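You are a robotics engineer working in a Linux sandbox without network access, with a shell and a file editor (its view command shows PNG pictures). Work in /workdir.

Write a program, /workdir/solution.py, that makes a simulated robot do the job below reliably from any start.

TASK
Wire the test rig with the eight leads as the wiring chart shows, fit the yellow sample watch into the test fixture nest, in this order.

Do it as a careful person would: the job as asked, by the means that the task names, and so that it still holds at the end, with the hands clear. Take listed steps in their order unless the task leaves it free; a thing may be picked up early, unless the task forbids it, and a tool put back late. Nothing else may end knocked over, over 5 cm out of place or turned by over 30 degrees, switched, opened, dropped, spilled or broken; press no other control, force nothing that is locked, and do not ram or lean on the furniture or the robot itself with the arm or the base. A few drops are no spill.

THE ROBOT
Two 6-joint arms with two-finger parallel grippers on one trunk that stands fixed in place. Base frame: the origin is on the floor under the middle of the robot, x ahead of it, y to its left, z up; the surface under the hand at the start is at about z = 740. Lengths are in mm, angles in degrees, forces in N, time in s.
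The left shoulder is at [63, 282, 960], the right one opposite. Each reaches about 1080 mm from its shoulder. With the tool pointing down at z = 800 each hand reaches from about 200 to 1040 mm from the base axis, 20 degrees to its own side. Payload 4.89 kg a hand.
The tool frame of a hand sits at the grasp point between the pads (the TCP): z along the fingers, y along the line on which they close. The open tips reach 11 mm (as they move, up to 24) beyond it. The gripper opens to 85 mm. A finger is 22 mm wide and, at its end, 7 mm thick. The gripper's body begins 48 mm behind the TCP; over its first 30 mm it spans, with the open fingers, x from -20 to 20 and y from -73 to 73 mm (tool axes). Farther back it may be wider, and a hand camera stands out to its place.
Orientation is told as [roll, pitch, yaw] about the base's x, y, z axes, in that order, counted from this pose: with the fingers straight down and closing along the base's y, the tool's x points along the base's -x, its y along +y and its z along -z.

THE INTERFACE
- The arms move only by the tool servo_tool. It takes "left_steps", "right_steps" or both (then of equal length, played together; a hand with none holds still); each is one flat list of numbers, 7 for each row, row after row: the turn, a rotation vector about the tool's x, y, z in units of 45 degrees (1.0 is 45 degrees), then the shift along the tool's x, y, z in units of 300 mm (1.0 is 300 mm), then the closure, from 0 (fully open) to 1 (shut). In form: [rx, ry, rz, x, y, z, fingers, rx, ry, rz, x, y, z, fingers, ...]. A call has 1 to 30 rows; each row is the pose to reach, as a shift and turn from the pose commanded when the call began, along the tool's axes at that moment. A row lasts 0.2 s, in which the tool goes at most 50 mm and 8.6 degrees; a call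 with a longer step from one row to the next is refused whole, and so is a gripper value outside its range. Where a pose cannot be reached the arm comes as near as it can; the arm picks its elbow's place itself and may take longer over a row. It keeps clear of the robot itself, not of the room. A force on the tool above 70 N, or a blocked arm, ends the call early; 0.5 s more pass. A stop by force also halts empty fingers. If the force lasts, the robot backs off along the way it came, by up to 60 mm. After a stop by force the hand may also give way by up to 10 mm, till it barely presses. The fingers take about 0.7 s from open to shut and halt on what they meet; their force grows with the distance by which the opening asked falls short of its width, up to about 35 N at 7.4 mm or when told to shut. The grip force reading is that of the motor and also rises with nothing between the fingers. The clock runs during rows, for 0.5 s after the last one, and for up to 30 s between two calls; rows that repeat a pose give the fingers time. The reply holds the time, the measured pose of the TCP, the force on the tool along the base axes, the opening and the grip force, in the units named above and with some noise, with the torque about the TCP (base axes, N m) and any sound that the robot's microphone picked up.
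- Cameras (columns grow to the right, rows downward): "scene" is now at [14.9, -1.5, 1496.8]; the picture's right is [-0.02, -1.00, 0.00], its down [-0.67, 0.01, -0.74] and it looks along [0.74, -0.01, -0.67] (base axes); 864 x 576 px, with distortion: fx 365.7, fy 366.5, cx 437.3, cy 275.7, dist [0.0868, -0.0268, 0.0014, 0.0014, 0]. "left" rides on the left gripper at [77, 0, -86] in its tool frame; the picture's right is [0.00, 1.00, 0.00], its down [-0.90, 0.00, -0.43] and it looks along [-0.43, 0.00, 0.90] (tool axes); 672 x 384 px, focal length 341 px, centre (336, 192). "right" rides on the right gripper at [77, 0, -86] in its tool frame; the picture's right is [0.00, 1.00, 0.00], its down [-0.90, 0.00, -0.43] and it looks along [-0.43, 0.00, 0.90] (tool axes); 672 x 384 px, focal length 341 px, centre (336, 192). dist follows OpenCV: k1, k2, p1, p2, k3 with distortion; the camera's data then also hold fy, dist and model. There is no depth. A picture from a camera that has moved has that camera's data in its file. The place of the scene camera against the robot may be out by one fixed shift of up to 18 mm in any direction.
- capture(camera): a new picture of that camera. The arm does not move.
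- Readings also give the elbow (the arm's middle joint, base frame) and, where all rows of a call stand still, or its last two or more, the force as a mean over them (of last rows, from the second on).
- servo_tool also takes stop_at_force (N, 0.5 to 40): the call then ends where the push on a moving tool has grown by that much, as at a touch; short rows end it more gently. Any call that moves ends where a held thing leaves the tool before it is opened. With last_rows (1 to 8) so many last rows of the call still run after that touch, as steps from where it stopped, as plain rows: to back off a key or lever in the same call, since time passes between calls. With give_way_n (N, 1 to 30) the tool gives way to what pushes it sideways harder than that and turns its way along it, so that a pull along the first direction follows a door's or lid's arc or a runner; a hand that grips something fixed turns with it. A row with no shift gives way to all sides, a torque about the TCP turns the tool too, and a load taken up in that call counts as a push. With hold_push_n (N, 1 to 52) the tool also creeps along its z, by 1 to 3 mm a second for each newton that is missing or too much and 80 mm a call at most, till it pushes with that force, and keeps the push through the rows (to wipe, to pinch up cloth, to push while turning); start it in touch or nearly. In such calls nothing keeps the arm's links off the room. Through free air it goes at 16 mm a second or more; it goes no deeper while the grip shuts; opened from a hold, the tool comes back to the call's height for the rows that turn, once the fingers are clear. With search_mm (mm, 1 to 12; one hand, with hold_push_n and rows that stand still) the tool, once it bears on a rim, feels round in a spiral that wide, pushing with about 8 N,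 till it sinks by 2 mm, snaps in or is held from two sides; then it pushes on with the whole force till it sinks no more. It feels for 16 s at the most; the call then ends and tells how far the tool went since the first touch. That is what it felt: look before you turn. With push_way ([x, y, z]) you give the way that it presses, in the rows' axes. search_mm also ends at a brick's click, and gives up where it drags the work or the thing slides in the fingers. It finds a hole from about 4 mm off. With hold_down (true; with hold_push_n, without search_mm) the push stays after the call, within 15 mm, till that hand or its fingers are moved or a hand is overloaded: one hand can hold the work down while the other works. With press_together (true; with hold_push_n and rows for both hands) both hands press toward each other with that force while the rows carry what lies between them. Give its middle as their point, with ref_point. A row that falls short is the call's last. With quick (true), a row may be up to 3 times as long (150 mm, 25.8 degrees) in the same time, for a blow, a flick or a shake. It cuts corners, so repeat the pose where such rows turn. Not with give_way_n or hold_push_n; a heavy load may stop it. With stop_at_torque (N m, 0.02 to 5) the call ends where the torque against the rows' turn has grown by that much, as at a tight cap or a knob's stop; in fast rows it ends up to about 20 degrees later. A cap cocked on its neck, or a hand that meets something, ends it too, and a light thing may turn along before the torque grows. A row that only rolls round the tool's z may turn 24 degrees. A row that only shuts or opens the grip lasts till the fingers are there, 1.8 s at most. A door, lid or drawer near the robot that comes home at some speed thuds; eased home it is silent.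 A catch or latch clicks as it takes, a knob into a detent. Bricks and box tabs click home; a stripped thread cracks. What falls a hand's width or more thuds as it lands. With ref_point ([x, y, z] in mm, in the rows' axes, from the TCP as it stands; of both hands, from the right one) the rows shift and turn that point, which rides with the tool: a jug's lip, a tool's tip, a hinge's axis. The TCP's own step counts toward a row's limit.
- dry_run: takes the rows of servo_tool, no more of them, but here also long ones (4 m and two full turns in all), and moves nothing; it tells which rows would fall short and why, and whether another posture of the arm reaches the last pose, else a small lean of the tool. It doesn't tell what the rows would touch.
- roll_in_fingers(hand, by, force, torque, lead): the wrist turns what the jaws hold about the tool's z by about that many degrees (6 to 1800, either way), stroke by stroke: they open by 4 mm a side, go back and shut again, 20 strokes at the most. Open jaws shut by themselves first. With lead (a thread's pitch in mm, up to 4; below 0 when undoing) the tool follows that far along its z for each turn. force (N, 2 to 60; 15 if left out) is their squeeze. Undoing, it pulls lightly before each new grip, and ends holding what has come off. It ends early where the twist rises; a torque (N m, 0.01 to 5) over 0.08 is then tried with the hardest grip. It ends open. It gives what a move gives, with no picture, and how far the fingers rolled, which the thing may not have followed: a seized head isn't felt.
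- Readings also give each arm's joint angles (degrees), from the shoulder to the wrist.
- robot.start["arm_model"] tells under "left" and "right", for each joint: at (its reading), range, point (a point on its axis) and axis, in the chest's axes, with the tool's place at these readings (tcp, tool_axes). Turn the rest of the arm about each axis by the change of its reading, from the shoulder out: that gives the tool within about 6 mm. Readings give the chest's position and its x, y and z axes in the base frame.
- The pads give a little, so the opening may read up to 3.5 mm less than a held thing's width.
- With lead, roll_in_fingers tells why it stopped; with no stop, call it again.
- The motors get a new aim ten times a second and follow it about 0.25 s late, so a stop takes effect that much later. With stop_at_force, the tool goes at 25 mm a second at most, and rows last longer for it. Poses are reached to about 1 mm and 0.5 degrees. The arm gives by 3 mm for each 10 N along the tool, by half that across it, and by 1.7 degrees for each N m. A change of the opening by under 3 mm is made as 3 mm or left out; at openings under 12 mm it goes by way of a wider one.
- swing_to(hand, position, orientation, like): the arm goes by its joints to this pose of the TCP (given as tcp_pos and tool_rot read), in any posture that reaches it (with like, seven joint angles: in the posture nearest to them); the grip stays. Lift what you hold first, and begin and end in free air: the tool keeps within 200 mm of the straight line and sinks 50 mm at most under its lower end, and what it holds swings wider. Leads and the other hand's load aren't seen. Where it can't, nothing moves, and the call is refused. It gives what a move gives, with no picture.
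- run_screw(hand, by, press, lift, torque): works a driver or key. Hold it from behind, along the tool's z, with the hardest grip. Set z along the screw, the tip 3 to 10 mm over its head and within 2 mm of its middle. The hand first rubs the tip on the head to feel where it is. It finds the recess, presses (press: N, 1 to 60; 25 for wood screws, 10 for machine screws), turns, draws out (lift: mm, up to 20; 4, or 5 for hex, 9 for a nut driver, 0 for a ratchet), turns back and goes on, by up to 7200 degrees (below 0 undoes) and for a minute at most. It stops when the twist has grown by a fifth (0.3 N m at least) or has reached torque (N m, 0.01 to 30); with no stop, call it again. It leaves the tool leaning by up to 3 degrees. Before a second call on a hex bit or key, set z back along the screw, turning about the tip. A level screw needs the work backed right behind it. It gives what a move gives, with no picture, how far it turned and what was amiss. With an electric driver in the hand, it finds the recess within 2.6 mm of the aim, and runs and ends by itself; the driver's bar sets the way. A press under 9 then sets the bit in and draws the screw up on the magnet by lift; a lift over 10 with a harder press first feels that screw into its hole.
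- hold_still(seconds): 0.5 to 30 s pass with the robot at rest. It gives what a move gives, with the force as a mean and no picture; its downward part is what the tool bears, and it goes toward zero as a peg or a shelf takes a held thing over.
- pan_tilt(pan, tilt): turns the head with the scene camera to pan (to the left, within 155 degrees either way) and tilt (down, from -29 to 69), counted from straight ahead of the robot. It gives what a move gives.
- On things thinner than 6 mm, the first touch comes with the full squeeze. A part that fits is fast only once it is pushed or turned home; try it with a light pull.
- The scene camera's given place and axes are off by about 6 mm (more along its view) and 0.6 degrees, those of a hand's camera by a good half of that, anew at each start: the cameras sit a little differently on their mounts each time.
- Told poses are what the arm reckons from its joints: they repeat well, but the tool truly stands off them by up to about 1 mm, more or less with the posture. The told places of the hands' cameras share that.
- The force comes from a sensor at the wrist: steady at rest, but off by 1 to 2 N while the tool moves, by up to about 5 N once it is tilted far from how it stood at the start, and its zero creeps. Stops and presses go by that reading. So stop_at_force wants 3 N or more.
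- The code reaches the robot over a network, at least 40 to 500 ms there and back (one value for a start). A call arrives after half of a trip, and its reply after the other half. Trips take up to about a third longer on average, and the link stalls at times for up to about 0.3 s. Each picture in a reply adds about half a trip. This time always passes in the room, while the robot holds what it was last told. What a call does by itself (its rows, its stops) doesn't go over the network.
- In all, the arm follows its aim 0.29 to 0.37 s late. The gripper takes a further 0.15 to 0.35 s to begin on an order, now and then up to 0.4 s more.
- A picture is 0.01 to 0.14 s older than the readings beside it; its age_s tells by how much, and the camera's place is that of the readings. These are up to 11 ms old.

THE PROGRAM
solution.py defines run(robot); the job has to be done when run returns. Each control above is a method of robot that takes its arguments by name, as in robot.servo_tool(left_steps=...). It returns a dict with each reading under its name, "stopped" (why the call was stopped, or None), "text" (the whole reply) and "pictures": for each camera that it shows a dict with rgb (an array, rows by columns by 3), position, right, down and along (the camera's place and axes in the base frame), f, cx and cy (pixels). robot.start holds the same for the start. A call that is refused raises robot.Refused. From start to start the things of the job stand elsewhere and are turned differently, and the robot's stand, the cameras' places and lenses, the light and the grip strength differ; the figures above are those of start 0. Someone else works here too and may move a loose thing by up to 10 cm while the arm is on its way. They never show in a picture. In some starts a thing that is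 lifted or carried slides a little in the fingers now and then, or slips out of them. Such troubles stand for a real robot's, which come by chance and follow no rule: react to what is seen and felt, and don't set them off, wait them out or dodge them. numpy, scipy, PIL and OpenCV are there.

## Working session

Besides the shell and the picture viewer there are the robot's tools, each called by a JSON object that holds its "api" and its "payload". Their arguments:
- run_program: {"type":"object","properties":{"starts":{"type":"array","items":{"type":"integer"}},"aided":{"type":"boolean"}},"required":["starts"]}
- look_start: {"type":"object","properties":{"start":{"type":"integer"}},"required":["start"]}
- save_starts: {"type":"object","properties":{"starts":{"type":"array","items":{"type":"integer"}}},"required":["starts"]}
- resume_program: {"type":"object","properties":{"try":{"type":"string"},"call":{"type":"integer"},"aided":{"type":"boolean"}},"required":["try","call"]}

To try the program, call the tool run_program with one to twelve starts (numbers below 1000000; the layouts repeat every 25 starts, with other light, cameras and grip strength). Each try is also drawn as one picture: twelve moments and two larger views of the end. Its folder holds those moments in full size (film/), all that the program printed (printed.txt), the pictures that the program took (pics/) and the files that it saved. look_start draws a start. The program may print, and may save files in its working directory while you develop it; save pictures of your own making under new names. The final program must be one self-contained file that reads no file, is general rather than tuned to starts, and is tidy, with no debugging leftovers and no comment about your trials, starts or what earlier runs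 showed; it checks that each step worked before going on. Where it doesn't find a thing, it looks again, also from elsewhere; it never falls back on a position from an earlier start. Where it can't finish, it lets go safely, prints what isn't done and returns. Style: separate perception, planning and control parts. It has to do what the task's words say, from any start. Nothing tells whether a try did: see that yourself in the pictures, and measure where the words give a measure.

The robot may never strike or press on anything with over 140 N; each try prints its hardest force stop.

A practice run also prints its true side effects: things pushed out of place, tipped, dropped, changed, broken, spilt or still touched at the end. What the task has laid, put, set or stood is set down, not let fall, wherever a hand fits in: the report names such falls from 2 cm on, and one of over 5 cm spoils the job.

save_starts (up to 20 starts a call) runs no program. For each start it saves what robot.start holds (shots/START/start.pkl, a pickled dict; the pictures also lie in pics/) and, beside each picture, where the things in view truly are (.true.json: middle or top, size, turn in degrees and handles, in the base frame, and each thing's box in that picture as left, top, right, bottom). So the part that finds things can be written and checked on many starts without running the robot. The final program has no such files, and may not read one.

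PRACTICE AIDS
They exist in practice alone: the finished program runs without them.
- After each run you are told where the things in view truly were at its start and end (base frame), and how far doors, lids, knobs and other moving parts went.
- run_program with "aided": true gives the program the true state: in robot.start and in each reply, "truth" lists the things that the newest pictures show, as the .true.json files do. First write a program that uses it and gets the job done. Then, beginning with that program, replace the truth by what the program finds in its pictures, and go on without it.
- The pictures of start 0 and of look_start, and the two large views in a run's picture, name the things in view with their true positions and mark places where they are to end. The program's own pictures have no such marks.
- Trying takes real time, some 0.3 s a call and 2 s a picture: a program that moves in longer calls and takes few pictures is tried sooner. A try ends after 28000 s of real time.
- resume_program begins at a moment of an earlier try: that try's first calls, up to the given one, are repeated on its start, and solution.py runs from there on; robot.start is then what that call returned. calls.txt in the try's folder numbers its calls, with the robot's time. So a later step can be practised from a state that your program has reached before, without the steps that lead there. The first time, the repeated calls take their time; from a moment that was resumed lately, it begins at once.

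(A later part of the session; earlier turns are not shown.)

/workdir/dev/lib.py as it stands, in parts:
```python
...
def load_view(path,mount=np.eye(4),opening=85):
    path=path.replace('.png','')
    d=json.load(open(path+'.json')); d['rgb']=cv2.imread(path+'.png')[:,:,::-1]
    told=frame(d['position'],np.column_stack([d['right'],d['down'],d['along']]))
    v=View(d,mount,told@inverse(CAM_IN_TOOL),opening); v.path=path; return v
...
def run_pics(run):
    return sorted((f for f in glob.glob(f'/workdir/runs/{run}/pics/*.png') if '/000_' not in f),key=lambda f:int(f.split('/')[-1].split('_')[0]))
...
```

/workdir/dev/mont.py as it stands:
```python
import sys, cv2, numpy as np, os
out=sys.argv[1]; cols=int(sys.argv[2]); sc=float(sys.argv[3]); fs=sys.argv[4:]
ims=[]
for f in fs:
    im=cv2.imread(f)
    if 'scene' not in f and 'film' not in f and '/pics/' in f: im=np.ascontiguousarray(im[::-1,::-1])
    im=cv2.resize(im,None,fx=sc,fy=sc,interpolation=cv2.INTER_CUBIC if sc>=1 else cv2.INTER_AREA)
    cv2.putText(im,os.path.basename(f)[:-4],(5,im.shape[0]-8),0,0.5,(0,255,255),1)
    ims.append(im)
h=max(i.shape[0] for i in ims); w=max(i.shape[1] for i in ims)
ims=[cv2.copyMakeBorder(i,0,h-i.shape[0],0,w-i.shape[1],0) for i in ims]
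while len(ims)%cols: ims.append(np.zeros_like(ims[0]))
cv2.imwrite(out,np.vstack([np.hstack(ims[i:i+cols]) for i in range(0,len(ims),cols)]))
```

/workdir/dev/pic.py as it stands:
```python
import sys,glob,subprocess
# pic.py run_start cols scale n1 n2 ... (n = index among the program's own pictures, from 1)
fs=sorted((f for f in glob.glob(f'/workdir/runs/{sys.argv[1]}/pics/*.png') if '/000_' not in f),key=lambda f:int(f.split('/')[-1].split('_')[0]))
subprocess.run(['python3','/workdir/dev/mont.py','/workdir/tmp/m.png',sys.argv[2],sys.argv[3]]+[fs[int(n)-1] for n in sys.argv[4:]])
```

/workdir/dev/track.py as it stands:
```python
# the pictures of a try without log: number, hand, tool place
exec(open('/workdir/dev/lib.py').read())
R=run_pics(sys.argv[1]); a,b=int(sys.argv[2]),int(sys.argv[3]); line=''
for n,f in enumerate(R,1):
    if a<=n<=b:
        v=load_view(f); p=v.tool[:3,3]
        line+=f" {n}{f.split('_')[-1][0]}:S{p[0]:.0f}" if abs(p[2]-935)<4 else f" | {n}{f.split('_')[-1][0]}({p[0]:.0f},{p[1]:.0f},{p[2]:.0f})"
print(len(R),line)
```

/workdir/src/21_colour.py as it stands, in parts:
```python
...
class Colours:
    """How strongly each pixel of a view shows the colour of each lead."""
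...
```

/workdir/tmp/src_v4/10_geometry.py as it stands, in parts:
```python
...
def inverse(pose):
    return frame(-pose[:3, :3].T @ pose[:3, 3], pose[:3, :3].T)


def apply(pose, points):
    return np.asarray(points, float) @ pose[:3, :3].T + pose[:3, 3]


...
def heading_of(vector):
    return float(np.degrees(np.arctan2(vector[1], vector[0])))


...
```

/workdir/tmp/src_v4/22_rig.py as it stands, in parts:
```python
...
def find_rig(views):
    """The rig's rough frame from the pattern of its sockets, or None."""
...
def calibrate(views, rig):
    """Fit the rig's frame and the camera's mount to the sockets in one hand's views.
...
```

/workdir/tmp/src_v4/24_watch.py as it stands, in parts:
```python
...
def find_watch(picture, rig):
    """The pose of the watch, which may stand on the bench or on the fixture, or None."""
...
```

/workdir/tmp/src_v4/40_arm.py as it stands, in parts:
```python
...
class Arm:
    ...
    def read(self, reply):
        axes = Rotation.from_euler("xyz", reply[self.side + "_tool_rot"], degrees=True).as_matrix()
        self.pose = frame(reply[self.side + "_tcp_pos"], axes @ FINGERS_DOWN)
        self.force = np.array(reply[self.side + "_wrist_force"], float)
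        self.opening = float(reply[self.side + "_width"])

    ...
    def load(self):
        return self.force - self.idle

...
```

View /workdir/tmp/m.png

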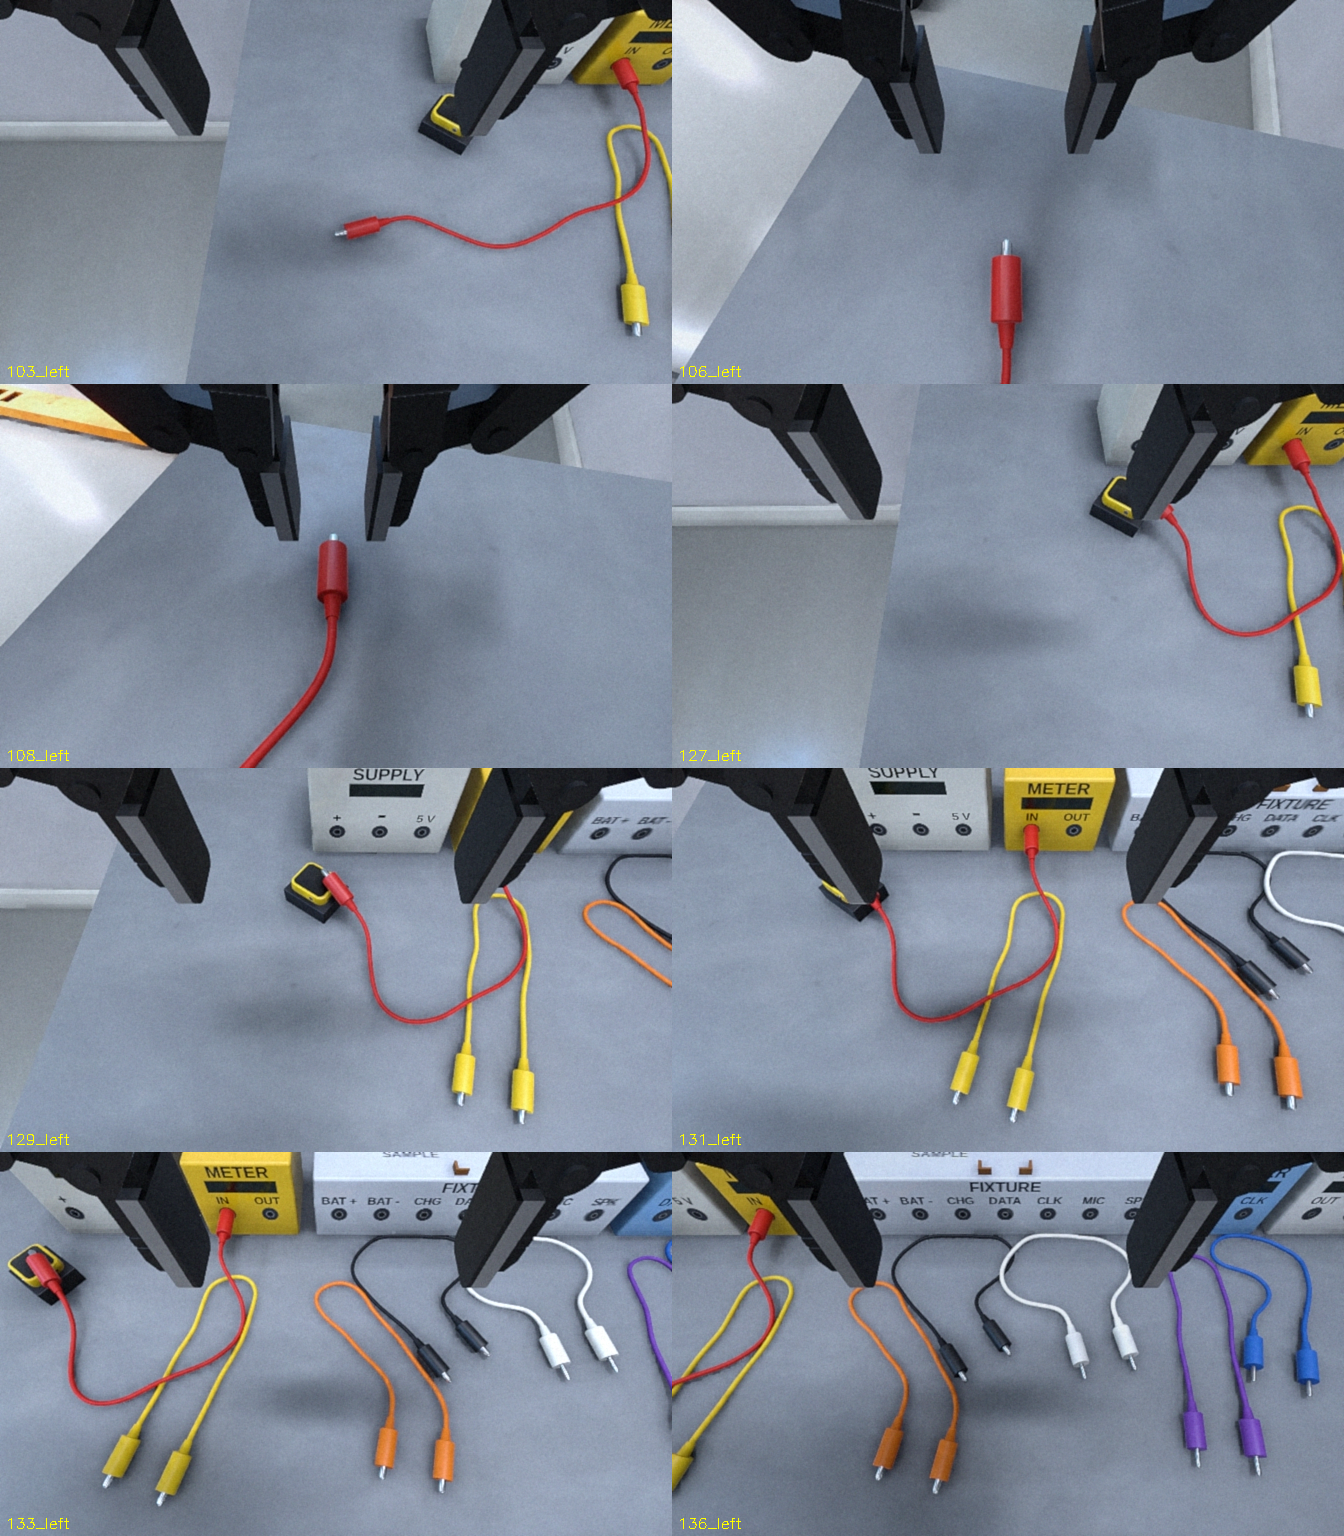

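```bash
cd /workdir && cat src/31_plan.py src/34_watchplan.py; sed -n 1,200p src/00_head.py
```

```text
# ---------------------------------------------------------------------------
# Planning: room for the hand
# ---------------------------------------------------------------------------

@lru_cache(maxsize=None)
def hand_points(opening):
    shares = np.linspace(0.0, 1.0, 6)[:, None]
    return np.concatenate([start + shares * (end - start)
                           for piece in hand_pieces(opening) for start, end in itertools.combinations(piece, 2)])


class Room:
    """Tells where one arm's hand may be: within reach and clear of the solid things."""

    def __init__(self, reach, rig, bench):
        self.reach, self.rig = reach, rig
        self.floor = -SOCKET_HEIGHT
        blocks = [((0.0, right, self.floor), (BOX_DEPTH, left, top)) for right, left, top in BOXES]
        blocks.append(((CHART_STAND, -BENCH_HALF, self.floor), (400.0, BENCH_HALF, 400.0)))
        self.fixed = np.array(blocks)
        self.bench = bench

    def blocks(self, ignore):
        blocks = [socket_place(socket) + [(-38.0 - gap, -7.0, -7.0), (0.0, 7.0, 7.0)]
                  for socket, gap in self.bench.gaps.items() if socket != ignore]
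        if self.bench.watch is not None and ignore != "watch":
            top = apply(inverse(self.rig), self.bench.watch[:3, 3])
            blocks.append(top + [(-30.0, -30.0, -30.0), (30.0, 30.0, 0.0)])
        return np.array([*self.fixed, *blocks])

    def fits(self, pose, opening, margin=3.0, ignore=None):
        points = apply(inverse(self.rig) @ pose, hand_points(round(opening)))[:, None]
        blocks = self.blocks(ignore)
        return not np.any(np.all((points > blocks[:, 0] - margin) & (points < blocks[:, 1] + margin), -1))

    def allows(self, pose, opening, margin=3.0, ignore=None):
        return self.reach.allows(pose) and self.fits(pose, opening, margin, ignore)

    def bench_height(self, place):
        return apply(self.rig, [*apply(inverse(self.rig), place)[:2], self.floor])[2]

    def viewpoints(self, target, headings, leans, distance, off_axis):
        """Poses from which the camera sees a target at that distance and angle from the fingers' direction."""
        spot = CAMERA_PLACE + distance * (turn(Y, -off_axis) @ Z)
        for lean, heading in itertools.product(leans, headings):
            axes = tool_axes(heading, lean)
            pose = frame(target - axes @ spot, axes)
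            if self.allows(pose, LOOK_OPENING, 10.0) and self.reach.allows(shifted(pose, 60.0 * Z)):
                yield pose


def lowest_tip(tool, opening):
    corners = grid([-FINGER_HALF, FINGER_HALF], [-opening / 2, opening / 2], [tip_reach(opening)]).reshape(-1, 3)
    return apply(tool, corners)[:, 2].min()


# ---------------------------------------------------------------------------
# Planning: grasps of a plug
# ---------------------------------------------------------------------------

@dataclass
class Grasp:
    """How the fingers stand to a plug; with a twist near zero the camera is on the cord's side."""
    twist: float
    lean: float
    along: float
    opening: float = 24.0
    shallow: bool = False
    direct: bool = True
    cost: float = 0.0

    def tool(self, plug_pose):
        axes = plug_pose[:3, :3] @ tool_axes(self.twist, self.lean)
        tool = frame(apply(plug_pose, self.along * X), axes)
        tips = plug_pose[2, 3] - PLUG_RADIUS + (4.6 if self.shallow else 0.8)
        return shifted(tool, axes[:, 2] * (tips - lowest_tip(tool, 2 * PLUG_RADIUS)) / axes[2, 2])


def grip_of(tool, plug_pose):
    """A plug's pose in the tool frame once the pads have centred it."""
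    local = inverse(tool) @ plug_pose
    along, across = unit(local[:3, 0] * [1, 0, 1]), Y * np.sign(local[1, 1])
    return frame(local[:3, 3] * [1, 0, 1], np.column_stack([along, across, np.cross(along, across)]))


def at_socket(rig, socket, grip, gap, aside=0.0, up=0.0, rock=0.0):
    """The tool's pose that holds a plug before a socket, a gap short of home and rocked about the socket's mouth."""
    mouth = frame(socket_place(socket) + [0.0, aside, up], turn(Y, rock))
    return rig @ mouth @ frame((-PLUG_HALF - gap) * X) @ inverse(grip)


def before_socket(rig, socket, grip):
    return at_socket(rig, socket, grip, 50.0, up=30.0)


def clutter_costs(clutter, along):
    """The ways to stand the fingers beside a plug, as opening, shallowness and cost."""
    if clutter is None:
        return [(24.0, False, 0.0)]
    crossed = any(abs(crossing - along) < FINGER_HALF + 2.0 for crossing in clutter.crossings)
    ways = []
    for opening in (24.0, 21.0, 18.0, 30.0):
        half = opening / 2
        blocked = clutter.area(clutter.bodies, along, PLUG_RADIUS, half + 4.0) > 3
        grazing = clutter.area(clutter.bodies, along, PLUG_RADIUS, half + 9.0) > 3
        underfoot = clutter.area(clutter.cords, along, half - 0.5, half + 8.5) > 5
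        between_pads = clutter.area(clutter.cords, along, PLUG_RADIUS, half) > 5
        cost = 30.0 * blocked + 12.0 * crossed + 2.0 * grazing + underfoot + between_pads + 0.01 * (opening - 24.0) ** 2
        ways.append((opening, between_pads, cost))
    return ways


def plan_grasp(room, plug, socket, clutter=None):
    """The best grasp of a plug: one that can take it into the socket, or else one that can move it; or None."""
    grasps, failed = [], room.bench.setbacks_at(plug)
    for along in (-3.0, -6.0, -9.0, -12.0, 0.0, 4.0, 9.0, 13.0, -17.0):
        opening, shallow, cost = min(clutter_costs(clutter, along), key=lambda way: way[2])
        cost += 0.09 * abs(along + 3.0) + 6.0 * sum(tried is not None and abs(tried - along) < 7.0 for tried in failed)
        if socket is not None and -12.0 <= along <= 0.0:
            grasps += [Grasp(twist, lean, along, opening, shallow, True,
                             cost + 0.05 * abs(lean - 10.0) + 0.04 * abs(twist))
                       for twist in (0.0, 4.0, -4.0, 8.0, -8.0) for lean in (4.0, 7.0, 10.0, 15.0, 22.0)]
        grasps += [Grasp(side + twist, lean, along, opening, shallow, False,
                         5.0 * (socket is not None) + cost + 0.03 * abs(lean) + 0.04 * abs(twist))
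                   for side in (0.0, 180.0) for twist in (0.0, 8.0, -8.0) for lean in (0.0, 12.0, -12.0, 25.0, -25.0)]
    for grasp in sorted(grasps, key=lambda grasp: grasp.cost):
        tool = grasp.tool(plug.pose)
        if not (room.reach.allows(tool) and room.reach.allows(shifted(tool, LIFT * Z))):
            continue
        if grasp.direct:
            grip = grip_of(tool, plug.pose)
            if not (room.reach.allows(at_socket(room.rig, socket, grip, -10.0))
                    and room.fits(at_socket(room.rig, socket, grip, 0.0), 2 * PLUG_RADIUS, 2.0)):
                continue
        if room.fits(tool, grasp.opening) and room.fits(shifted(tool, 25.0 * Z), grasp.opening):
            return grasp
    return None


def plan_level(room, socket, grip, slide, pitch):
    """The grip to reckon with for a plug that has slid and pitched; None if it is better taken anew.

    Some of the pitch may stay where the hand has no room to take it all out.
    """
    if abs(pitch) > 9.5:
        return None
    for rest in (0.0, 2.0, 4.0):
        correction = np.sign(pitch) * max(abs(pitch) - rest, 0.0) * (abs(pitch) > 1.6)
        level = grip @ frame(slide * X, turn(Y, -correction))
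        if (room.reach.allows(at_socket(room.rig, socket, level, -9.0), 1.5)
                and room.fits(at_socket(room.rig, socket, level, 0.0), 2 * PLUG_RADIUS, -2.0)):
            return level
    return None


# ---------------------------------------------------------------------------
# Planning: the watch
# ---------------------------------------------------------------------------

def watch_hold(lean):
    """The tool's pose in the watch's frame, with the pads on the long sides of its base."""
    axes = tool_axes(0.0, lean)
    heel = axes @ [FINGER_HALF, 0.0, tip_reach(WATCH_BASE[1])]
    return frame([lean / 6 - FINGER_HALF, 0.0, 5.0 - WATCH_HEIGHT] - heel, axes)


def plan_watch(room, watch, goal):
    """The tool's pose that takes the watch for a goal, and the watch's pose in the tool frame; or None."""
    ends = sorted((watch, watch @ frame(axes=turn(Z, 180.0))), key=lambda pose: -pose[0, 0])
    for lean, end in itertools.product(np.arange(8.0, 39.0, 2.0), ends):
        hold = watch_hold(lean)
        if all(room.allows(shifted(pose @ hold, height * Z), WATCH_OPENING, 1.0, "watch")
               for pose in (end, goal) for height in (0.0, 30.0)):
            return end @ hold, inverse(hold)
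    return None


def is_nested(rig, watch):
    miss = inverse(rig @ NESTED) @ watch
    return bool(np.all(np.abs(miss[:3, 3]) < [3.0, 2.6, 2.5]) and abs(miss[0, 0]) > np.cos(np.radians(6.0)))
"""Wire the test rig as its chart shows, then fit the sample watch into the nest.

The parts are: what is known of the things, geometry, perception, planning,
control and the job itself. Lengths are in mm, angles in degrees, forces in N.
"""
import itertools
from collections import Counter
from contextlib import suppress
from dataclasses import dataclass, replace
from functools import lru_cache

import cv2
import numpy as np
from scipy import ndimage
from scipy.optimize import least_squares
from scipy.spatial.transform import Rotation

# ---------------------------------------------------------------------------
# What is known of the things
# ---------------------------------------------------------------------------

CHART = {
    "red": ("supply +", "meter in"),
    "black": ("supply -", "fixture bat-"),
    "yellow": ("supply 5 V", "fixture chg"),
    "orange": ("meter out", "fixture bat+"),
    "blue": ("logger data", "fixture data"),
    "white": ("logger clk", "fixture clk"),
    "green": ("tester out", "fixture mic"),
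    "purple": ("tester in", "fixture spk"),
}
LEAD_OF = {socket: colour for colour, sockets in CHART.items() for socket in sockets}

# The rig's frame sits in its middle socket: x into the boxes, y to the left, z up.
SOCKETS = {
    "supply +": 387.0, "supply -": 345.0, "supply 5 V": 303.0,
    "meter in": 236.0, "meter out": 194.0,
    "fixture bat+": 126.0, "fixture bat-": 84.0, "fixture chg": 42.0, "fixture data": 0.0,
    "fixture clk": -42.0, "fixture mic": -84.0, "fixture spk": -126.0,
    "logger data": -194.0, "logger clk": -236.0,
    "tester out": -303.0, "tester in": -345.0,
}
SOCKET_HEIGHT = 30.0
SOCKET_RADIUS = 8.0
BOXES = (  # right side, left side and top
    (275.0, 415.0, 71.0), (168.0, 262.0, 56.0), (-151.0, 151.0, 41.0),
    (-262.0, -168.0, 56.0), (-371.0, -277.0, 56.0),
)
BOX_DEPTH = 110.0
CHART_STAND = 125.0
NEST = np.array([33.0, 0.0, 40.0])
BENCH_HEIGHT = 740.0
BENCH_FRONT = -284.0
BENCH_HALF = 700.0

# A plug's frame sits in the middle of its body, with x toward the pin.
PLUG_RADIUS = 7.0
PLUG_HALF = 14.0
SLEEVE = 10.0
PIN = {colour: 10.0 if colour in ("red", "black", "yellow", "orange") else 14.0 for colour in CHART}
HOME_GAP = 1.8
CORD_RADIUS = 2.0
CORD_LENGTH = 330.0
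HANG_OFFSET = 65.0  # a lead hangs this far behind the plug by which it is held,
LEAD_HANG = 352.0  # and this far down
PAYING_OUT = (  # a lead's way from where its plug lands, and the heights at which the cord stays slack
    (-25.0, 0.0, 30.0, 100.0, 180.0, 260.0, 330.0), (365.0, 340.0, 310.0, 275.0, 220.0, 147.0, 70.0))
LAID_LENGTH = 340.0  # from plug to plug when it lies loosely straight

# The watch is fixed on a black base; its frame sits in the middle of the glass.
WATCH_CASE = np.array([39.0, 32.5, 0.0])
WATCH_BASE = np.array([47.0, 40.0, 18.0])
WATCH_HEIGHT = 28.5
WATCH_RIM = 2.7
WATCH_CORNER = 7.0

FULL_OPENING = 85.0
LOOK_OPENING = 45.0
WATCH_OPENING = 49.0
FINGER_HALF = 11.0
LIFT = 55.0
CAMERA_PLACE = np.array([77.0, 0.0, -86.0])
```

```bash
cd /workdir && cat src/40_arm.py; cat dev/lib.py; ls shots | tr '\n' ' '; ls shots/0 shots/0/pics
```

```text
# ---------------------------------------------------------------------------
# Control: one arm
# ---------------------------------------------------------------------------

class Trouble(Exception):
    """A step did not work; the job looks again and decides anew."""


class Arm:
    """One arm with its hand and camera. It keeps track of the pose last commanded."""

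    ROWS = 30
    SAFE_HEIGHT = 875.0

    def __init__(self, robot, side):
        self.robot, self.side = robot, side
        self.outward = 1.0 if side == "left" else -1.0
        self.reach = Reach(robot.start["arm_model"][side], np.array(robot.start["chest position"]))
        self.mount = np.eye(4)
        self.heard = ""
        self.read(robot.start)
        self.aim, self.idle = self.pose, self.force
        self.asked = min(self.opening, FULL_OPENING)

    def read(self, reply):
        axes = Rotation.from_euler("xyz", reply[self.side + "_tool_rot"], degrees=True).as_matrix()
        self.pose = frame(reply[self.side + "_tcp_pos"], axes @ FINGERS_DOWN)
        self.force = np.array(reply[self.side + "_wrist_force"], float)
        self.opening = float(reply[self.side + "_width"])

    @property
    def load(self):
        return self.force - self.idle

    def holds(self):
        return self.opening > self.asked + 1.5

    def look(self):
        picture = self.robot.capture(camera=self.side)["pictures"][self.side]
        log("  pic", self.side[0], self.pose[:3, 3], round(self.opening, 1))
        return View(picture, self.mount, self.pose, self.opening)

    def rows(self, poses):
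        numbers = []
        for pose in poses:
            shift = (inverse(self.aim) @ pose)[:3, 3]
            numbers += [*turn_between(self.aim, pose) / 45, *shift / 300, 1 - self.asked / FULL_OPENING]
        return [float(number) for number in numbers]

    def steps(self, way, step):
        poses, last = [], self.aim
        for pose in way:
            count = max(np.linalg.norm((pose - last)[:3, 3]) / step, np.linalg.norm(turn_between(last, pose)) / 8.3, 1)
            count = int(np.ceil(count - 1e-6))
            poses += [between(last, pose, (index + 1) / count) for index in range(count)]
            last = pose
        return poses

    def move(self, *way, opening=None, step=45.0, pause=0, guard=None, loaded=False):
        """Go through some poses; tell whether the hand was stopped on the way.

        With a guard the hand stops at that force. A loaded hand is expected to lag behind its aim.
        """
        if opening is not None:
            self.asked = float(np.clip(opening, 0.0, FULL_OPENING))
        poses = self.steps(way or [self.aim], step)
        poses += poses[-1:] * pause
        least = min(1.0, self.reach.solve(self.aim)[0])
        if any(self.reach.solve(pose)[0] < least for pose in poses):
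            raise Trouble(f"the {self.side} arm cannot reach that far")
        options = {"stop_at_force": guard} if guard else {}
        self.heard = ""
        while poses:
            count = min(len(poses), self.ROWS)
            while max(np.linalg.norm(turn_between(self.aim, pose)) for pose in poses[:count]) > 172:
                count -= 1
            part, poses = poses[:count], poses[count:]
            try:
                reply = self.robot.servo_tool(**{self.side + "_steps": self.rows(part)}, **options)
            except self.robot.Refused as refusal:
                raise Trouble(f"a move of the {self.side} arm was refused: {refusal}") from refusal
            self.read(reply)
            self.heard += "".join(line for line in reply["text"].splitlines() if line.startswith("heard"))
            if self.heard: log("  ", self.heard)
            if reply["stopped"]:
                log("  STOP", reply["stopped"][:90], self.pose[:3, 3], self.load)
                self.aim = self.pose
                return True
            self.aim = part[-1]
        if not loaded:
            if np.linalg.norm((self.pose - self.aim)[:3, 3]) > 2: log("  astray", (self.pose - self.aim)[:3, 3], self.load)
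            self.aim, self.idle = self.pose, self.force
        return False

    def settle(self, goal, **options):
        """Go to a pose nearby and take out what the arm falls short of it."""
        for _ in range(3):
            if self.move(goal, pause=1, **options):
                raise Trouble(f"the {self.side} hand met something")
            if np.linalg.norm((self.pose - goal)[:3, 3]) < 0.55:
                break

    def travel(self, *goals, **options):
        """Go through some poses in free air."""
        way = []
        for goal in goals:
            way += self.reach.swing(way[-1] if way else self.aim, goal)
        if self.move(*way, **options):
            raise Trouble(f"the {self.side} hand was stopped on its way")

    def raised(self, pose):
        """A pose above the given one that is clear of everything on the bench."""
        pose = shifted(pose, max(self.SAFE_HEIGHT - pose[2, 3], 0.0) * Z)
        while self.reach.solve(pose)[0] < 4.0:
            pose = shifted(pose, -5.0 * X)
        return pose

    def cross_to(self, goal, opening):
        """Go to a pose by a way above everything on the bench."""
        self.travel(self.raised(self.aim), self.raised(goal), goal, opening=opening, pause=1)

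    def touch_down(self, goal, guard=6.0):
        """Sink slowly to a pose; tell whether something bore the hand up, and rest just above it if so."""
        stopped = self.move(goal, step=2.0, guard=guard, loaded=True)
        touched = stopped or self.load[2] > 1.8
        contact = self.pose
        if touched:
            self.move(shifted(contact, 1.2 * Z))
        return contact, touched
import sys, json, glob, os, pickle, time
import numpy as np, cv2
np.set_printoptions(suppress=True, precision=2, linewidth=200)
exec(''.join(open(f).read() for f in sorted(glob.glob('/workdir/src/[0-9]*.py'))))
CAM_IN_TOOL=frame(CAMERA_PLACE,np.column_stack([[0,1,0],[-0.9028,0,-0.4301],[-0.4301,0,0.9028]]))
def load_view(path,mount=np.eye(4),opening=85):
    path=path.replace('.png','')
    d=json.load(open(path+'.json')); d['rgb']=cv2.imread(path+'.png')[:,:,::-1]
    told=frame(d['position'],np.column_stack([d['right'],d['down'],d['along']]))
    v=View(d,mount,told@inverse(CAM_IN_TOOL),opening); v.path=path; return v
def save(path,rgb,scale=1):
    im=np.clip(rgb,0,255).astype(np.uint8)
    if im.ndim==3: im=im[:,:,::-1]
    if scale!=1: im=cv2.resize(im,None,fx=scale,fy=scale,interpolation=cv2.INTER_CUBIC if scale>1 else cv2.INTER_AREA)
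    cv2.imwrite(path,im)
def tile(ims,cols):
    ims=[i if i.ndim==3 else np.dstack([i]*3) for i in ims]
    h=max(i.shape[0] for i in ims); w=max(i.shape[1] for i in ims)
    ims=[np.pad(i,((0,h-i.shape[0]),(0,w-i.shape[1]),(0,0))) for i in ims]
    while len(ims)%cols: ims.append(ims[0]*0)
    return np.vstack([np.hstack(ims[i:i+cols]) for i in range(0,len(ims),cols)])
STARTS=[1,2,3,4,5,6,7,8,9,10,11,25]
def load_start(s,run='007'):
    d=f'/workdir/runs/{run}_start{s}'
    log=pickle.load(open(glob.glob(d+'/**/log.pkl',recursive=True)[0],'rb'))
    out={'truth':log['truth']}
    for side in ('left','right'):
        rig,mount=log[side]
        fs=sorted(glob.glob(f'{d}/pics/*_{side}.png'))
        V=[load_view(f,mount) for f in fs]
        out[side]=dict(rig=rig,mount=mount,start=V[0],cal=V[1:8],over=V[8:11],close=V[11:])
    return out
def true_plugs(D):
    out=[]
    for t in D['truth']:
        c=t['name'].split()[0]; h=t['yaw']-90
        out.append(Plug(c,frame(np.array(t['centre'])-(2 if PIN[c]>10 else 0)*(turn(Z,h)@X),turn(Z,h)),1))
    return out
def run_pics(run):
    return sorted((f for f in glob.glob(f'/workdir/runs/{run}/pics/*.png') if '/000_' not in f),key=lambda f:int(f.split('/')[-1].split('_')[0]))
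def run_picture(run,n,opening=None):
    f=run_pics(run)[n-1]; side='left' if f.endswith('left.png') else 'right'
    rig,mount=np.load(f'/workdir/runs/{run}/{side}_cal.npy')
    if opening is None:
        opening=float([l for l in open(f'/workdir/runs/{run}/log.txt') if l.split()[1]=='pic'][n-1].split()[-1])
    return Colours(load_view(f,mount,opening),rig),rig
def first_bench(run):
    b=Bench()
    for ns in (range(8,13),range(20,25)):
        P=[run_picture(run,n) for n in ns]; b.update([p for p,_ in P],P[0][1])
    return b,P[0][1]
def top_view(run,ns,scale=1.0,ys=(500,-500),xs=(10,-280)):
    best=None
    for n in ns:
        p,rig=run_picture(run,n)
        cells=apply(rig,grid(np.arange(xs[0],xs[1],-1/scale),np.arange(ys[0],ys[1],-1/scale),[2-SOCKET_HEIGHT])[:,:,0])
        d=np.where(p.view.sees(cells),np.linalg.norm(cells-p.view.eye,axis=-1),np.inf); im=p.view.sample(p.view.rgb,cells)
        if best is None: best,out=d,im
        else: out[d<best]=im[d<best]; best=np.minimum(best,d)
    return out
0 1 10 11 2 3 4 5 6 7 8 9 shots/0:
pics
start.pkl

shots/0/pics:
000_left.json
000_left.png
000_left.true.json
000_right.json
000_right.png
000_right.true.json
000_scene.json
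000_scene.png
000_scene.true.json
```

{"api": "save_starts", "payload": {"starts": [12,13,14,15,16,17,18,19,20,21,22,23,24]}}

```text
shots/12: start.pkl, pics/000_scene.true.json, pics/000_right.true.json, pics/000_left.true.json
shots/13: start.pkl, pics/000_scene.true.json, pics/000_right.true.json, pics/000_left.true.json
shots/14: start.pkl, pics/000_scene.true.json, pics/000_right.true.json, pics/000_left.true.json
shots/15: start.pkl, pics/000_scene.true.json, pics/000_right.true.json, pics/000_left.true.json
shots/16: start.pkl, pics/000_scene.true.json, pics/000_right.true.json, pics/000_left.true.json
shots/17: start.pkl, pics/000_scene.true.json, pics/000_right.true.json, pics/000_left.true.json
shots/18: start.pkl, pics/000_scene.true.json, pics/000_right.true.json, pics/000_left.true.json
shots/19: start.pkl, pics/000_scene.true.json, pics/000_right.true.json, pics/000_left.true.json
shots/20: start.pkl, pics/000_scene.true.json, pics/000_right.true.json, pics/000_left.true.json
shots/21: start.pkl, pics/000_scene.true.json, pics/000_right.true.json, pics/000_left.true.json
shots/22: start.pkl, pics/000_scene.true.json, pics/000_right.true.json, pics/000_left.true.json
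shots/23: start.pkl, pics/000_scene.true.json, pics/000_right.true.json, pics/000_left.true.json
shots/24: start.pkl, pics/000_scene.true.json, pics/000_right.true.json, pics/000_left.true.json
```

{"api": "look_start", "payload": {"start": 24}}

```text
time: 0.0
left_tcp_pos: [519.7, 209.8, 1083.1]
left_tool_rot: [0.0, 0.1, 0.0]
left_wrist_force: [0.0, 0.0, 0.0]
left_wrist_torque: [0.0, 0.0, 0.0]
left_width: 85.2
left_grasp_force: 0.0
left_joint angles: [9.2, 0.0, 0.0, 98.7, 98.7, 90.0, 9.2]
left_elbow: [58.8, 412.9, 1385.0]
right_tcp_pos: [649.3, -310.8, 1110.4]
right_tool_rot: [0.0, 0.0, 0.0]
right_wrist_force: [0.0, 0.0, 0.0]
right_wrist_torque: [0.0, 0.0, 0.0]
right_width: 85.2
right_grasp_force: 0.0
right_joint angles: [-2.4, 12.6, 0.0, 80.6, 93.3, 90.0, -2.4]
right_elbow: [153.1, -417.1, 1375.0]
chest position: [0.0, -0.0, 960.0]
chest axes: [[1.0, 0.0, 0.0], [0.0, 1.0, 0.0], [0.0, 0.0, 1.0]]
head pan, tilt: [-3.6, 42.1]
pictures: runs/025_start24/pics/000_scene.png, runs/025_start24/pics/000_right.png, runs/025_start24/pics/000_left.png
```

View /workdir/runs/025_start24/pics/000_scene.png

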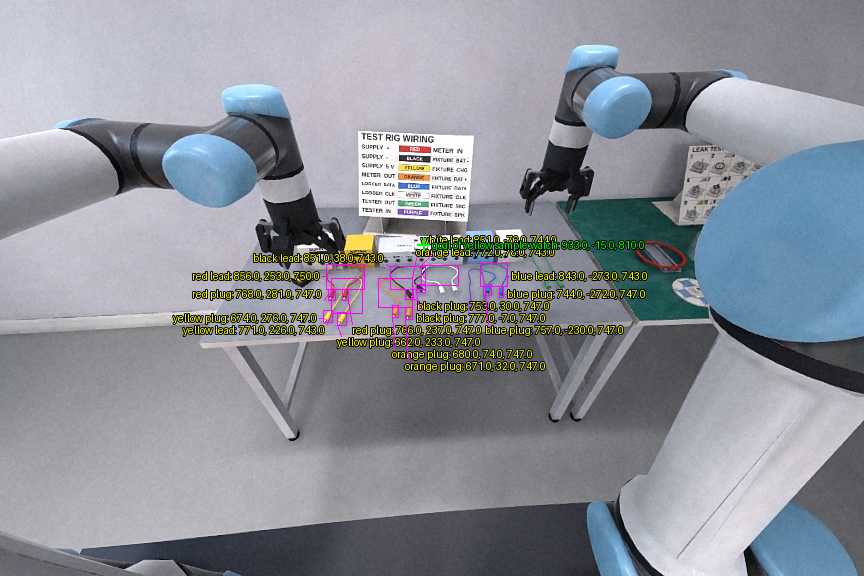

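```bash
cd /workdir && python3 - <<'E'
import json,glob
t=json.load(open('shots/24/pics/000_scene.true.json'))
t=t if isinstance(t,list) else t.get('things',t)
for x in t: print({k:v for k,v in x.items() if k not in('box',)})
E
```

```text
{'name': 'red lead', 'centre': [856.0, 253.0, 750.0], 'corners': [[790.0, 280.0, 747.0], [788.0, 236.0, 747.0], [884.0, 196.0, 757.0], [886.0, 304.0, 748.0]], 'top_z': 762.0}
{'name': 'red plug', 'centre': [768.0, 281.0, 747.0], 'size': [14.0, 14.0, 48.0], 'yaw': -93.0, 'tilt': 90, 'foot_top_z': [740.0, 754.0]}
{'name': 'red plug', 'centre': [766.0, 237.0, 747.0], 'size': [14.0, 14.0, 48.0], 'yaw': -93.0, 'tilt': 90, 'foot_top_z': [740.0, 754.0]}
{'name': 'black lead', 'centre': [851.0, 38.0, 743.0], 'corners': [[860.0, 97.0, 742.0], [772.0, 42.0, 747.0], [869.0, -22.0, 742.0], [896.0, -1.0, 742.0]], 'top_z': 747.0}
{'name': 'black plug', 'centre': [753.0, 30.0, 747.0], 'size': [14.0, 14.0, 48.0], 'yaw': -57.0, 'tilt': 90, 'foot_top_z': [740.0, 754.0]}
{'name': 'black plug', 'centre': [777.0, -7.0, 747.0], 'size': [14.0, 14.0, 48.0], 'yaw': -57.0, 'tilt': 90, 'foot_top_z': [740.0, 754.0]}
{'name': 'yellow lead', 'centre': [771.0, 226.0, 743.0], 'corners': [[695.0, 270.0, 747.0], [683.0, 228.0, 747.0], [835.0, 195.0, 742.0], [839.0, 229.0, 742.0]], 'top_z': 747.0}
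{'name': 'yellow plug', 'centre': [674.0, 276.0, 747.0], 'size': [14.0, 14.0, 48.0], 'yaw': -106.0, 'tilt': 90, 'foot_top_z': [740.0, 754.0]}
{'name': 'yellow plug', 'centre': [662.0, 233.0, 747.0], 'size': [14.0, 14.0, 48.0], 'yaw': -106.0, 'tilt': 90, 'foot_top_z': [740.0, 754.0]}
{'name': 'orange lead', 'centre': [772.0, 78.0, 743.0], 'corners': [[825.0, 132.0, 742.0], [702.0, 70.0, 747.0], [693.0, 27.0, 747.0], [837.0, 106.0, 742.0]], 'top_z': 747.0}
{'name': 'orange plug', 'centre': [680.0, 74.0, 747.0], 'size': [14.0, 14.0, 48.0], 'yaw': -102.0, 'tilt': 90, 'foot_top_z': [740.0, 754.0]}
{'name': 'orange plug', 'centre': [671.0, 32.0, 747.0], 'size': [14.0, 14.0, 48.0], 'yaw': -102.0, 'tilt': 90, 'foot_top_z': [740.0, 754.0]}
{'name': 'blue lead', 'centre': [843.0, -273.0, 743.0], 'corners': [[780.0, -238.0, 747.0], [767.0, -280.0, 747.0], [869.0, -314.0, 742.0], [895.0, -244.0, 742.0]], 'top_z': 747.0}
{'name': 'blue plug', 'centre': [757.0, -230.0, 747.0], 'size': [14.0, 14.0, 52.0], 'yaw': -108.0, 'tilt': 90, 'foot_top_z': [740.0, 754.0]}
{'name': 'blue plug', 'centre': [744.0, -272.0, 747.0], 'size': [14.0, 14.0, 52.0], 'yaw': -108.0, 'tilt': 90, 'foot_top_z': [740.0, 754.0]}
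{'name': 'white lead', 'centre': [851.0, -76.0, 744.0], 'corners': [[832.0, -14.0, 744.0], [792.0, -117.0, 747.0], [871.0, -139.0, 742.0], [894.0, -42.0, 744.0]], 'top_z': 747.0}
```

```bash
cd /workdir && cat dev/verify.py; python3 - <<'E'
import json,glob
import numpy as np
for s in range(25):
    w=None;names=set()
    for f in glob.glob(f'shots/{s}/pics/*.true.json'):
        t=json.load(open(f)); t=t if isinstance(t,list) else t.get('things',t)
        for x in t:
            names.add(x['name'])
            if 'watch' in x['name']: w=x
    print(s, w and {k:v for k,v in w.items() if k in('centre','top','yaw','goal','place')}, [n for n in names if 'plug' not in n and 'lead' not in n])
E
```

```text
exec(open('/workdir/dev/lib.py').read())
run=sys.argv[1]; charts=[]; strips=[]
for d in sorted(glob.glob(f'/workdir/runs/{run}_start*'),key=lambda d:int(d.split('start')[1])):
    name=os.path.basename(d); R=run_pics(name); s=d.split('start')[1]
    rig0=find_rig([load_view(f'{d}/pics/000_{side}.png') for side in ('left','right')])
    cal={}
    for side in ('left','right'):
        V=[load_view(f) for f in R if f.endswith(side+'.png')][:7]; cal[side]=calibrate(V,rig0)
    pickle.dump(cal,open(f'/workdir/tmp/cal_{name}.pkl','wb'))
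    # the last ten survey pictures, laid on the plane of the sockets' axes
    S=[]
    for f in R[::-1]:
        side='left' if f.endswith('left.png') else 'right'; rig,mount=cal[side]; v=load_view(f,mount)
        local=inverse(rig)@v.tool
        if abs(local[0,3]+188)<4 and abs(local[2,3]-165)<4: S.append((v,rig))
        if len(S)==10: break
    best=None
    for v,rig in S:
        cells=apply(rig,grid(np.arange(8,-52,-.6),np.arange(410,-370,-.5),[0.])[:,:,0])
        dist=np.where(v.sees(cells),np.linalg.norm(cells-v.eye,axis=-1),np.inf); im=v.sample(v.rgb,cells)
        if best is None: best,out=dist,im
        else: out[dist<best]=im[dist<best]; best=np.minimum(best,dist)
    out=np.ascontiguousarray(np.clip(out,0,255).astype(np.uint8)); cv2.putText(out,s,(2,92),0,.6,(0,255,255),2); strips.append(out)
    # the watch, from the last two pictures
    side='left' if R[-1].endswith('left.png') else 'right'; rig,mount=cal[side]
    P=[Colours(load_view(f,mount,45),rig) for f in R[-2:]]; w=place_watch(P,[find_watch(p,rig) for p in P])
    print(s,len(R),'pics; watch off nest',(inverse(rig@NESTED)@w)[:3,3].round(1),'heading',round(heading_of(w[:3,0])),'tilt',round(np.degrees(np.arccos(min(w[2,2],1)))))
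head=np.full((22,strips[0].shape[1],3),255,np.uint8)
for k,y in SOCKETS.items(): cv2.putText(head,LEAD_OF[k],(int((410-y)*2)-26,16),0,.5,(0,0,0),1)
save('/workdir/tmp/strips.png',np.vstack([head,*strips]))
0 None []
1 None []
2 None []
3 None []
4 None []
5 None []
6 None []
7 None []
8 None []
9 None []
10 None []
11 None []
12 None []
13 None []
14 None []
15 None []
16 None []
17 None []
18 None []
19 None []
20 None []
21 None []
22 None []
23 None []
24 None []
```

```bash
cd /workdir && cat > dev/watchplaces.py <<'E'
exec(open('/workdir/dev/lib.py').read())
for name in sys.argv[1:]:
    d=f'/workdir/runs/{name}'; R=run_pics(name)
    if os.path.exists(d+'/left_cal.npy'): cal={s:np.load(f'{d}/{s}_cal.npy') for s in('left','right')}
    elif os.path.exists(f'/workdir/tmp/cal_{name}.pkl'): cal=pickle.load(open(f'/workdir/tmp/cal_{name}.pkl','rb'))
    else:
        rig0=find_rig([load_view(f'{d}/pics/000_{side}.png') for side in ('left','right')])
        cal={side:calibrate([load_view(f) for f in R if f.endswith(side+'.png')][:7],rig0) for side in('left','right')}
        pickle.dump(cal,open(f'/workdir/tmp/cal_{name}.pkl','wb'))
    for f in R[7:12]+R[19:24]:
        side='left' if f.endswith('left.png') else 'right'; rig,mount=cal[side]
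        w=find_watch(Colours(load_view(f,mount),rig),rig)
        if w is not None:
            print(name,'rig',rig[:3,3].round(0),'watch',apply(inverse(rig),w[:3,3]).round(0),round(heading_of(w[:3,0]))); break
    else: print(name,'none')
E
python3 dev/watchplaces.py 021_start{75..86} 022_start{12..23} 023_start24
```

```text
021_start75 rig [900.  35. 770.] watch [-179.  427.   -2.] 152
021_start76 rig [900.  84. 770.] watch [-29. 458.  -2.] -4
021_start77 rig [900. -15. 771.] watch [-122.  428.   -2.] 141
021_start78 rig [900. -65. 771.] watch [-67. 540.  -2.] 139
021_start79 rig [900. -15. 770.] watch [-218.  465.   -2.] 14
021_start80 rig [900. -15. 770.] watch [-94. 504.  -2.] 96
021_start81 rig [ 899. -116.  770.] watch [-93. 533.  -2.] 92
021_start82 rig [900. -65. 770.] watch [-73. 452.  -2.] 8
021_start83 rig [900. -16. 770.] watch [-113.  452.   -2.] 38
021_start84 rig [900. -15. 770.] watch [-62. 445.  -2.] 82
021_start85 rig [900. -65. 771.] watch [-122.  411.   -2.] 116
021_start86 rig [900. -15. 770.] watch [-64. 460.  -2.] 35
022_start12 rig [900.  35. 769.] watch [-80. 405.  -2.] 53
022_start13 rig [900.  35. 770.] watch [-72. 452.  -2.] 62
022_start14 rig [899. -15. 770.] watch [-62. 459.  -2.] 25
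022_start15 rig [899. -16. 769.] watch [-231.  411.   -2.] 156
022_start16 rig [900. -65. 770.] watch [-56. 496.  -2.] 108
022_start17 rig [900. -15. 770.] watch [-175.  440.   -2.] 36
022_start18 rig [901. -15. 770.] watch [-191.  565.   -2.] 63
022_start19 rig [900. -15. 770.] watch [-130.  412.   -2.] 145
022_start20 rig [900. -15. 770.] watch [-81. 494.  -2.] 145
022_start21 rig [900.  35. 770.] watch [-169.  446.   -2.] 134
022_start22 rig [ 899. -117.  770.] watch [-190.  478.   -2.] 79
022_start23 rig [900. -15. 770.] watch [-91. 435.  -2.] 26
023_start24 rig [900. -15. 769.] watch [-60. 408.  -2.] 54
```

```bash
cd /workdir && grep -n "BEFORE_NEST\|^NESTED" src/*.py | head; python3 dev/track.py 023_start1023 1 400 | sed -e 's/ [0-9]*\([lr]\):S[0-9]*/ \1/g' | cut -c1-4000; cat runs/023_start1023/printed.txt
```

```text
src/24_watch.py:17:NESTED = frame(NEST + WATCH_HEIGHT * Z)
src/24_watch.py:18:BEFORE_NEST = frame([-210.0, 0.0, WATCH_TOPS[0]])
src/50_work.py:395:        arm, nested, halfway = self.arm, self.rig @ NESTED, self.rig @ BEFORE_NEST
src/50_work.py:437:            way = (self.rig @ BEFORE_NEST)[:3, 3] - place
217  | 1r(796,-296,840) | 2r(788,-176,861) | 3r(837,-146,880) | 4r(817,-155,839) | 5r(817,-176,830) | 6r(817,-136,859) | 7r(787,-137,860) r r r r r | 13l(796,263,840) | 14l(787,145,860) | 15l(836,113,879) | 16l(815,124,839) | 17l(816,144,830) | 18l(816,103,859) | 19l(786,104,859) l l l l l | 25l(750,253,823) | 26l(799,235,806) | 27l(849,221,788) l l l l l | 33l(689,489,822) | 34l(697,438,805) | 35l(851,372,789) l l l l l | 41l(666,34,822) | 42l(717,30,807) | 43l(849,330,788) l l l l l | 49l(700,3,822) | 50l(711,54,806) | 51l(849,69,789) l l l l l | 57l(626,310,822) | 58l(678,322,806) | 59l(849,288,789) l l l l l | 65l(679,-14,822) | 66l(690,36,806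) | 67l(850,27,789) l l l l l | 73l(613,193,822) | 74l(666,202,806) | 75l(850,111,789) l l l l l | 81l(691,440,822) | 82l(713,394,805) | 83l(850,179,789) l l l l l | 89r(741,-258,823) | 90r(789,-266,805) r r r r r | 96r(704,-391,823) | 97r(736,-387,804) r r r r r | 103r(661,-186,824) | 104r(710,-201,806) | 105r(846,-141,789) r r r r r | 111r(749,-482,823) | 112r(752,-431,807) | 113r(847,-360,790) r r r r r | 119r(626,-45,823) | 120r(676,-35,807) | 121r(847,-251,789) r r r r r | 127r(678,53,824) | 128r(689,3,806) | 129r(847,-57,788) r r r r r | 135r(651,-189,823) | 136r(632,-236,806) | 137r(847,-98,789) r r r r r | 143r(697,-404,823) | 144r(719,-359,806) | 145r(846,-318,788) r r r r r | 151r(669,-430,823) | 152r(656,-478,807) | 153r(848,-14,791) | 154r(847,-15,790) r r r r r | 160r(780,-17,822) r r r r r | 166r(857,-62,823) | 167r(821,-27,809) r r r r r | 173r(780,-15,823) | 174r(821,-12,806) r r r r r | 180r(796,2,822) | 181r(838,-35,804) r r r r r | 187r(682,-314,823) | 188r(707,-267,806) | 189r(847,-15,791) r r r r r | 195r(704,-314,824) | 196r(705,-262,806) | 197r(848,-209,787) r r r r r r r r r r l l l l l | 213l(846,420,854) | 214l(803,414,860) | 215l(928,-16,864) r r
All eight leads are wired and the watch is in its nest.
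```

```bash
cd /workdir && for d in runs/022_start* runs/023_start*; do echo $d $(ls $d/pics/*.png | wc -l) $(tail -1 $d/calls.txt); done; cat dev/final.py; cat dev/build.sh; cat src/05_debug.py
```

```text
runs/022_start12 179 657 1628.6 s servo_tool
runs/022_start13 177 642 1621.9 s servo_tool
runs/022_start14 170 620 1434.6 s servo_tool
runs/022_start15 184 668 1664.9 s servo_tool
runs/022_start16 170 605 1521.2 s servo_tool
runs/022_start17 177 651 1520.6 s servo_tool
runs/022_start18 184 666 1606.3 s servo_tool
runs/022_start19 170 622 1433.3 s servo_tool
runs/022_start20 191 691 1799.5 s servo_tool
runs/022_start21 184 660 1619.5 s servo_tool
runs/022_start22 177 643 1640.6 s servo_tool
runs/022_start23 177 638 1627.9 s servo_tool
runs/023_start1012 179 654 1565.0 s servo_tool
runs/023_start1013 170 630 1446.7 s servo_tool
runs/023_start1014 183 656 1581.2 s servo_tool
runs/023_start1015 170 621 1439.0 s servo_tool
runs/023_start1016 170 617 1420.0 s servo_tool
runs/023_start1017 177 653 1544.4 s servo_tool
runs/023_start1019 170 621 1414.1 s servo_tool
runs/023_start1020 191 696 1775.4 s servo_tool
runs/023_start1021 184 673 1705.9 s servo_tool
runs/023_start1022 177 640 1538.0 s servo_tool
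runs/023_start1023 220 810 2288.5 s servo_tool
runs/023_start24 722 1541 2690.8 s servo_tool
"""Build the final solution.py from src without the debug parts."""
import ast, glob, re, collections
text=''.join(open(f).read() for f in sorted(glob.glob('/workdir/src/[0-9]*.py')) if '05_debug' not in f)
out=[]
for l in text.splitlines():
    t=l.strip()
    if t.endswith('# log') or re.match(r'(if .*: )?log(_cover)?\(',t): continue
    out.append(l.rstrip())
text='\n'.join(out)+'\n'
text=re.sub(r'\n{4,}','\n\n\n',text)
text=re.sub(r'\n\n\n(    )',r'\n\n\1',text)
text=re.sub(r'([^\n])\n\n(# -{70,}\n# [^\n]*\n# -{70,})',r'\1\n\n\n\2',text)
open('/workdir/solution.py','w').write(text)
tree=ast.parse(text)
words=collections.Counter(re.findall(r'[A-Za-z_]\w*',text))
for n in ast.walk(tree):
    names=[]
    if isinstance(n,(ast.FunctionDef,ast.ClassDef)): names=[n.name]
    if isinstance(n,ast.Name) and isinstance(n.ctx,ast.Store): names=[n.id]
    if isinstance(n,ast.Attribute) and isinstance(n.ctx,ast.Store): names=[n.attr]
    if isinstance(n,ast.alias): names=[n.asname or n.name]
    for x in names:
        if words[x]<2 and not x.startswith('__') and x!='run': print('unused',x)
    if isinstance(n,ast.FunctionDef):
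        loads={m.id for m in ast.walk(n) if isinstance(m,ast.Name) and isinstance(m.ctx,ast.Load)}
        for m in ast.walk(n):
            if isinstance(m,ast.Name) and isinstance(m.ctx,ast.Store) and m.id not in loads and m.id!='_': print('unused local',n.name,m.id)
        for a in n.args.args:
            if a.arg not in loads and a.arg!='self': print('unused arg',n.name,a.arg)
for i,l in enumerate(text.splitlines(),1):
    if len(l)>120: print(i,len(l),l.strip()[:150])
print(len(text.splitlines()),'lines', [w for w in ('log(','np.save','OBSERVE','open(','truth') if re.search(r'(?<![.\w])'+re.escape(w),text)])
#!/bin/bash
# usage: build.sh [extra files]  -> solution.py
cd /workdir; cat src/[0-9]*.py "$@" > solution.py; python3 -m py_compile solution.py && rm -rf __pycache__
import time as _time
_T0 = _time.time()
np.set_printoptions(suppress=True, precision=1, linewidth=200)
_LOG = []
def log(*words):
    _LOG.append(f"{_time.time() - _T0:4.0f} " + " ".join(str(w) for w in words))
    if "STARTS" not in globals():
        open("log.txt", "a").write(_LOG[-1] + "\n")
OBSERVE = False
_COVERS = []
def log_cover(bench):
    col = dict(red=(0,0,220),black=(0,0,0),yellow=(0,220,230),orange=(0,130,255),blue=(220,80,0),white=(255,255,255),green=(0,160,0),purple=(170,0,140))
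    im = np.full(bench.cover["red"].shape + (3,), 150, np.uint8)
    for c in col: im[bench.cover[c]] = col[c]
    im = np.ascontiguousarray(im[::-1, ::-1]); im[0] = 60
    cv2.putText(im, str(sum(" pic " in l for l in _LOG)), (3, 132), 0, .5, (0, 0, 0), 1)
    _COVERS.append(im)
    cv2.imwrite("covers.png", np.vstack(_COVERS))
```

```bash
cd /workdir && python3 dev/pic.py 023_start1023 2 1 152 153 154 160 167 174 181 189; sed -n 560,640p runs/023_start1023/calls.txt | tr '\n' ';' | sed 's/ s servo_tool//g'
```

```text
560 1624.5;561 1624.9 s capture;562 1627.3;563 1627.7 s capture;564 1629.6;565 1632.8;566 1634.5;567 1636.3;568 1654.1;569 1658.2;570 1679.8;571 1681.9;572 1683.5;573 1684.0 s capture;574 1686.3;575 1688.6;576 1690.9;577 1692.3;578 1693.9;579 1695.5;580 1697.2;581 1698.7;582 1700.2;583 1701.9;584 1705.4;585 1706.8;586 1707.2 s capture;587 1709.4;588 1710.8;589 1712.3;590 1714.6;591 1716.9;592 1718.5;593 1719.9;594 1721.4;595 1723.1;596 1724.6;597 1726.0;598 1727.8;599 1731.2;600 1733.6;601 1735.0;602 1738.3;603 1740.0;604 1745.4;605 1748.7;606 1749.2 s capture;607 1752.0;608 1752.4 s capture;609 1755.2;610 1755.7 s capture;611 1758.5;612 1759.0 s capture;613 1761.8;614 1762.2 s capture;615 1771.4;616 1773.8;617 1774.2 s capture;618 1776.4;619 1779.6;620 1786.4;621 1788.3;622 1788.7 s capture;623 1791.6;624 1792.0 s capture;625 1794.8;626 1795.2 s capture;627 1798.0;628 1798.4 s capture;629 1801.1;630 1801.6 s capture;631 1809.2;632 1809.7 s capture;633 1812.4;634 1813.0 s capture;635 1815.2;636 1818.5;637 1819.7;638 1821.5;639 1826.4;640 1829.5;
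```

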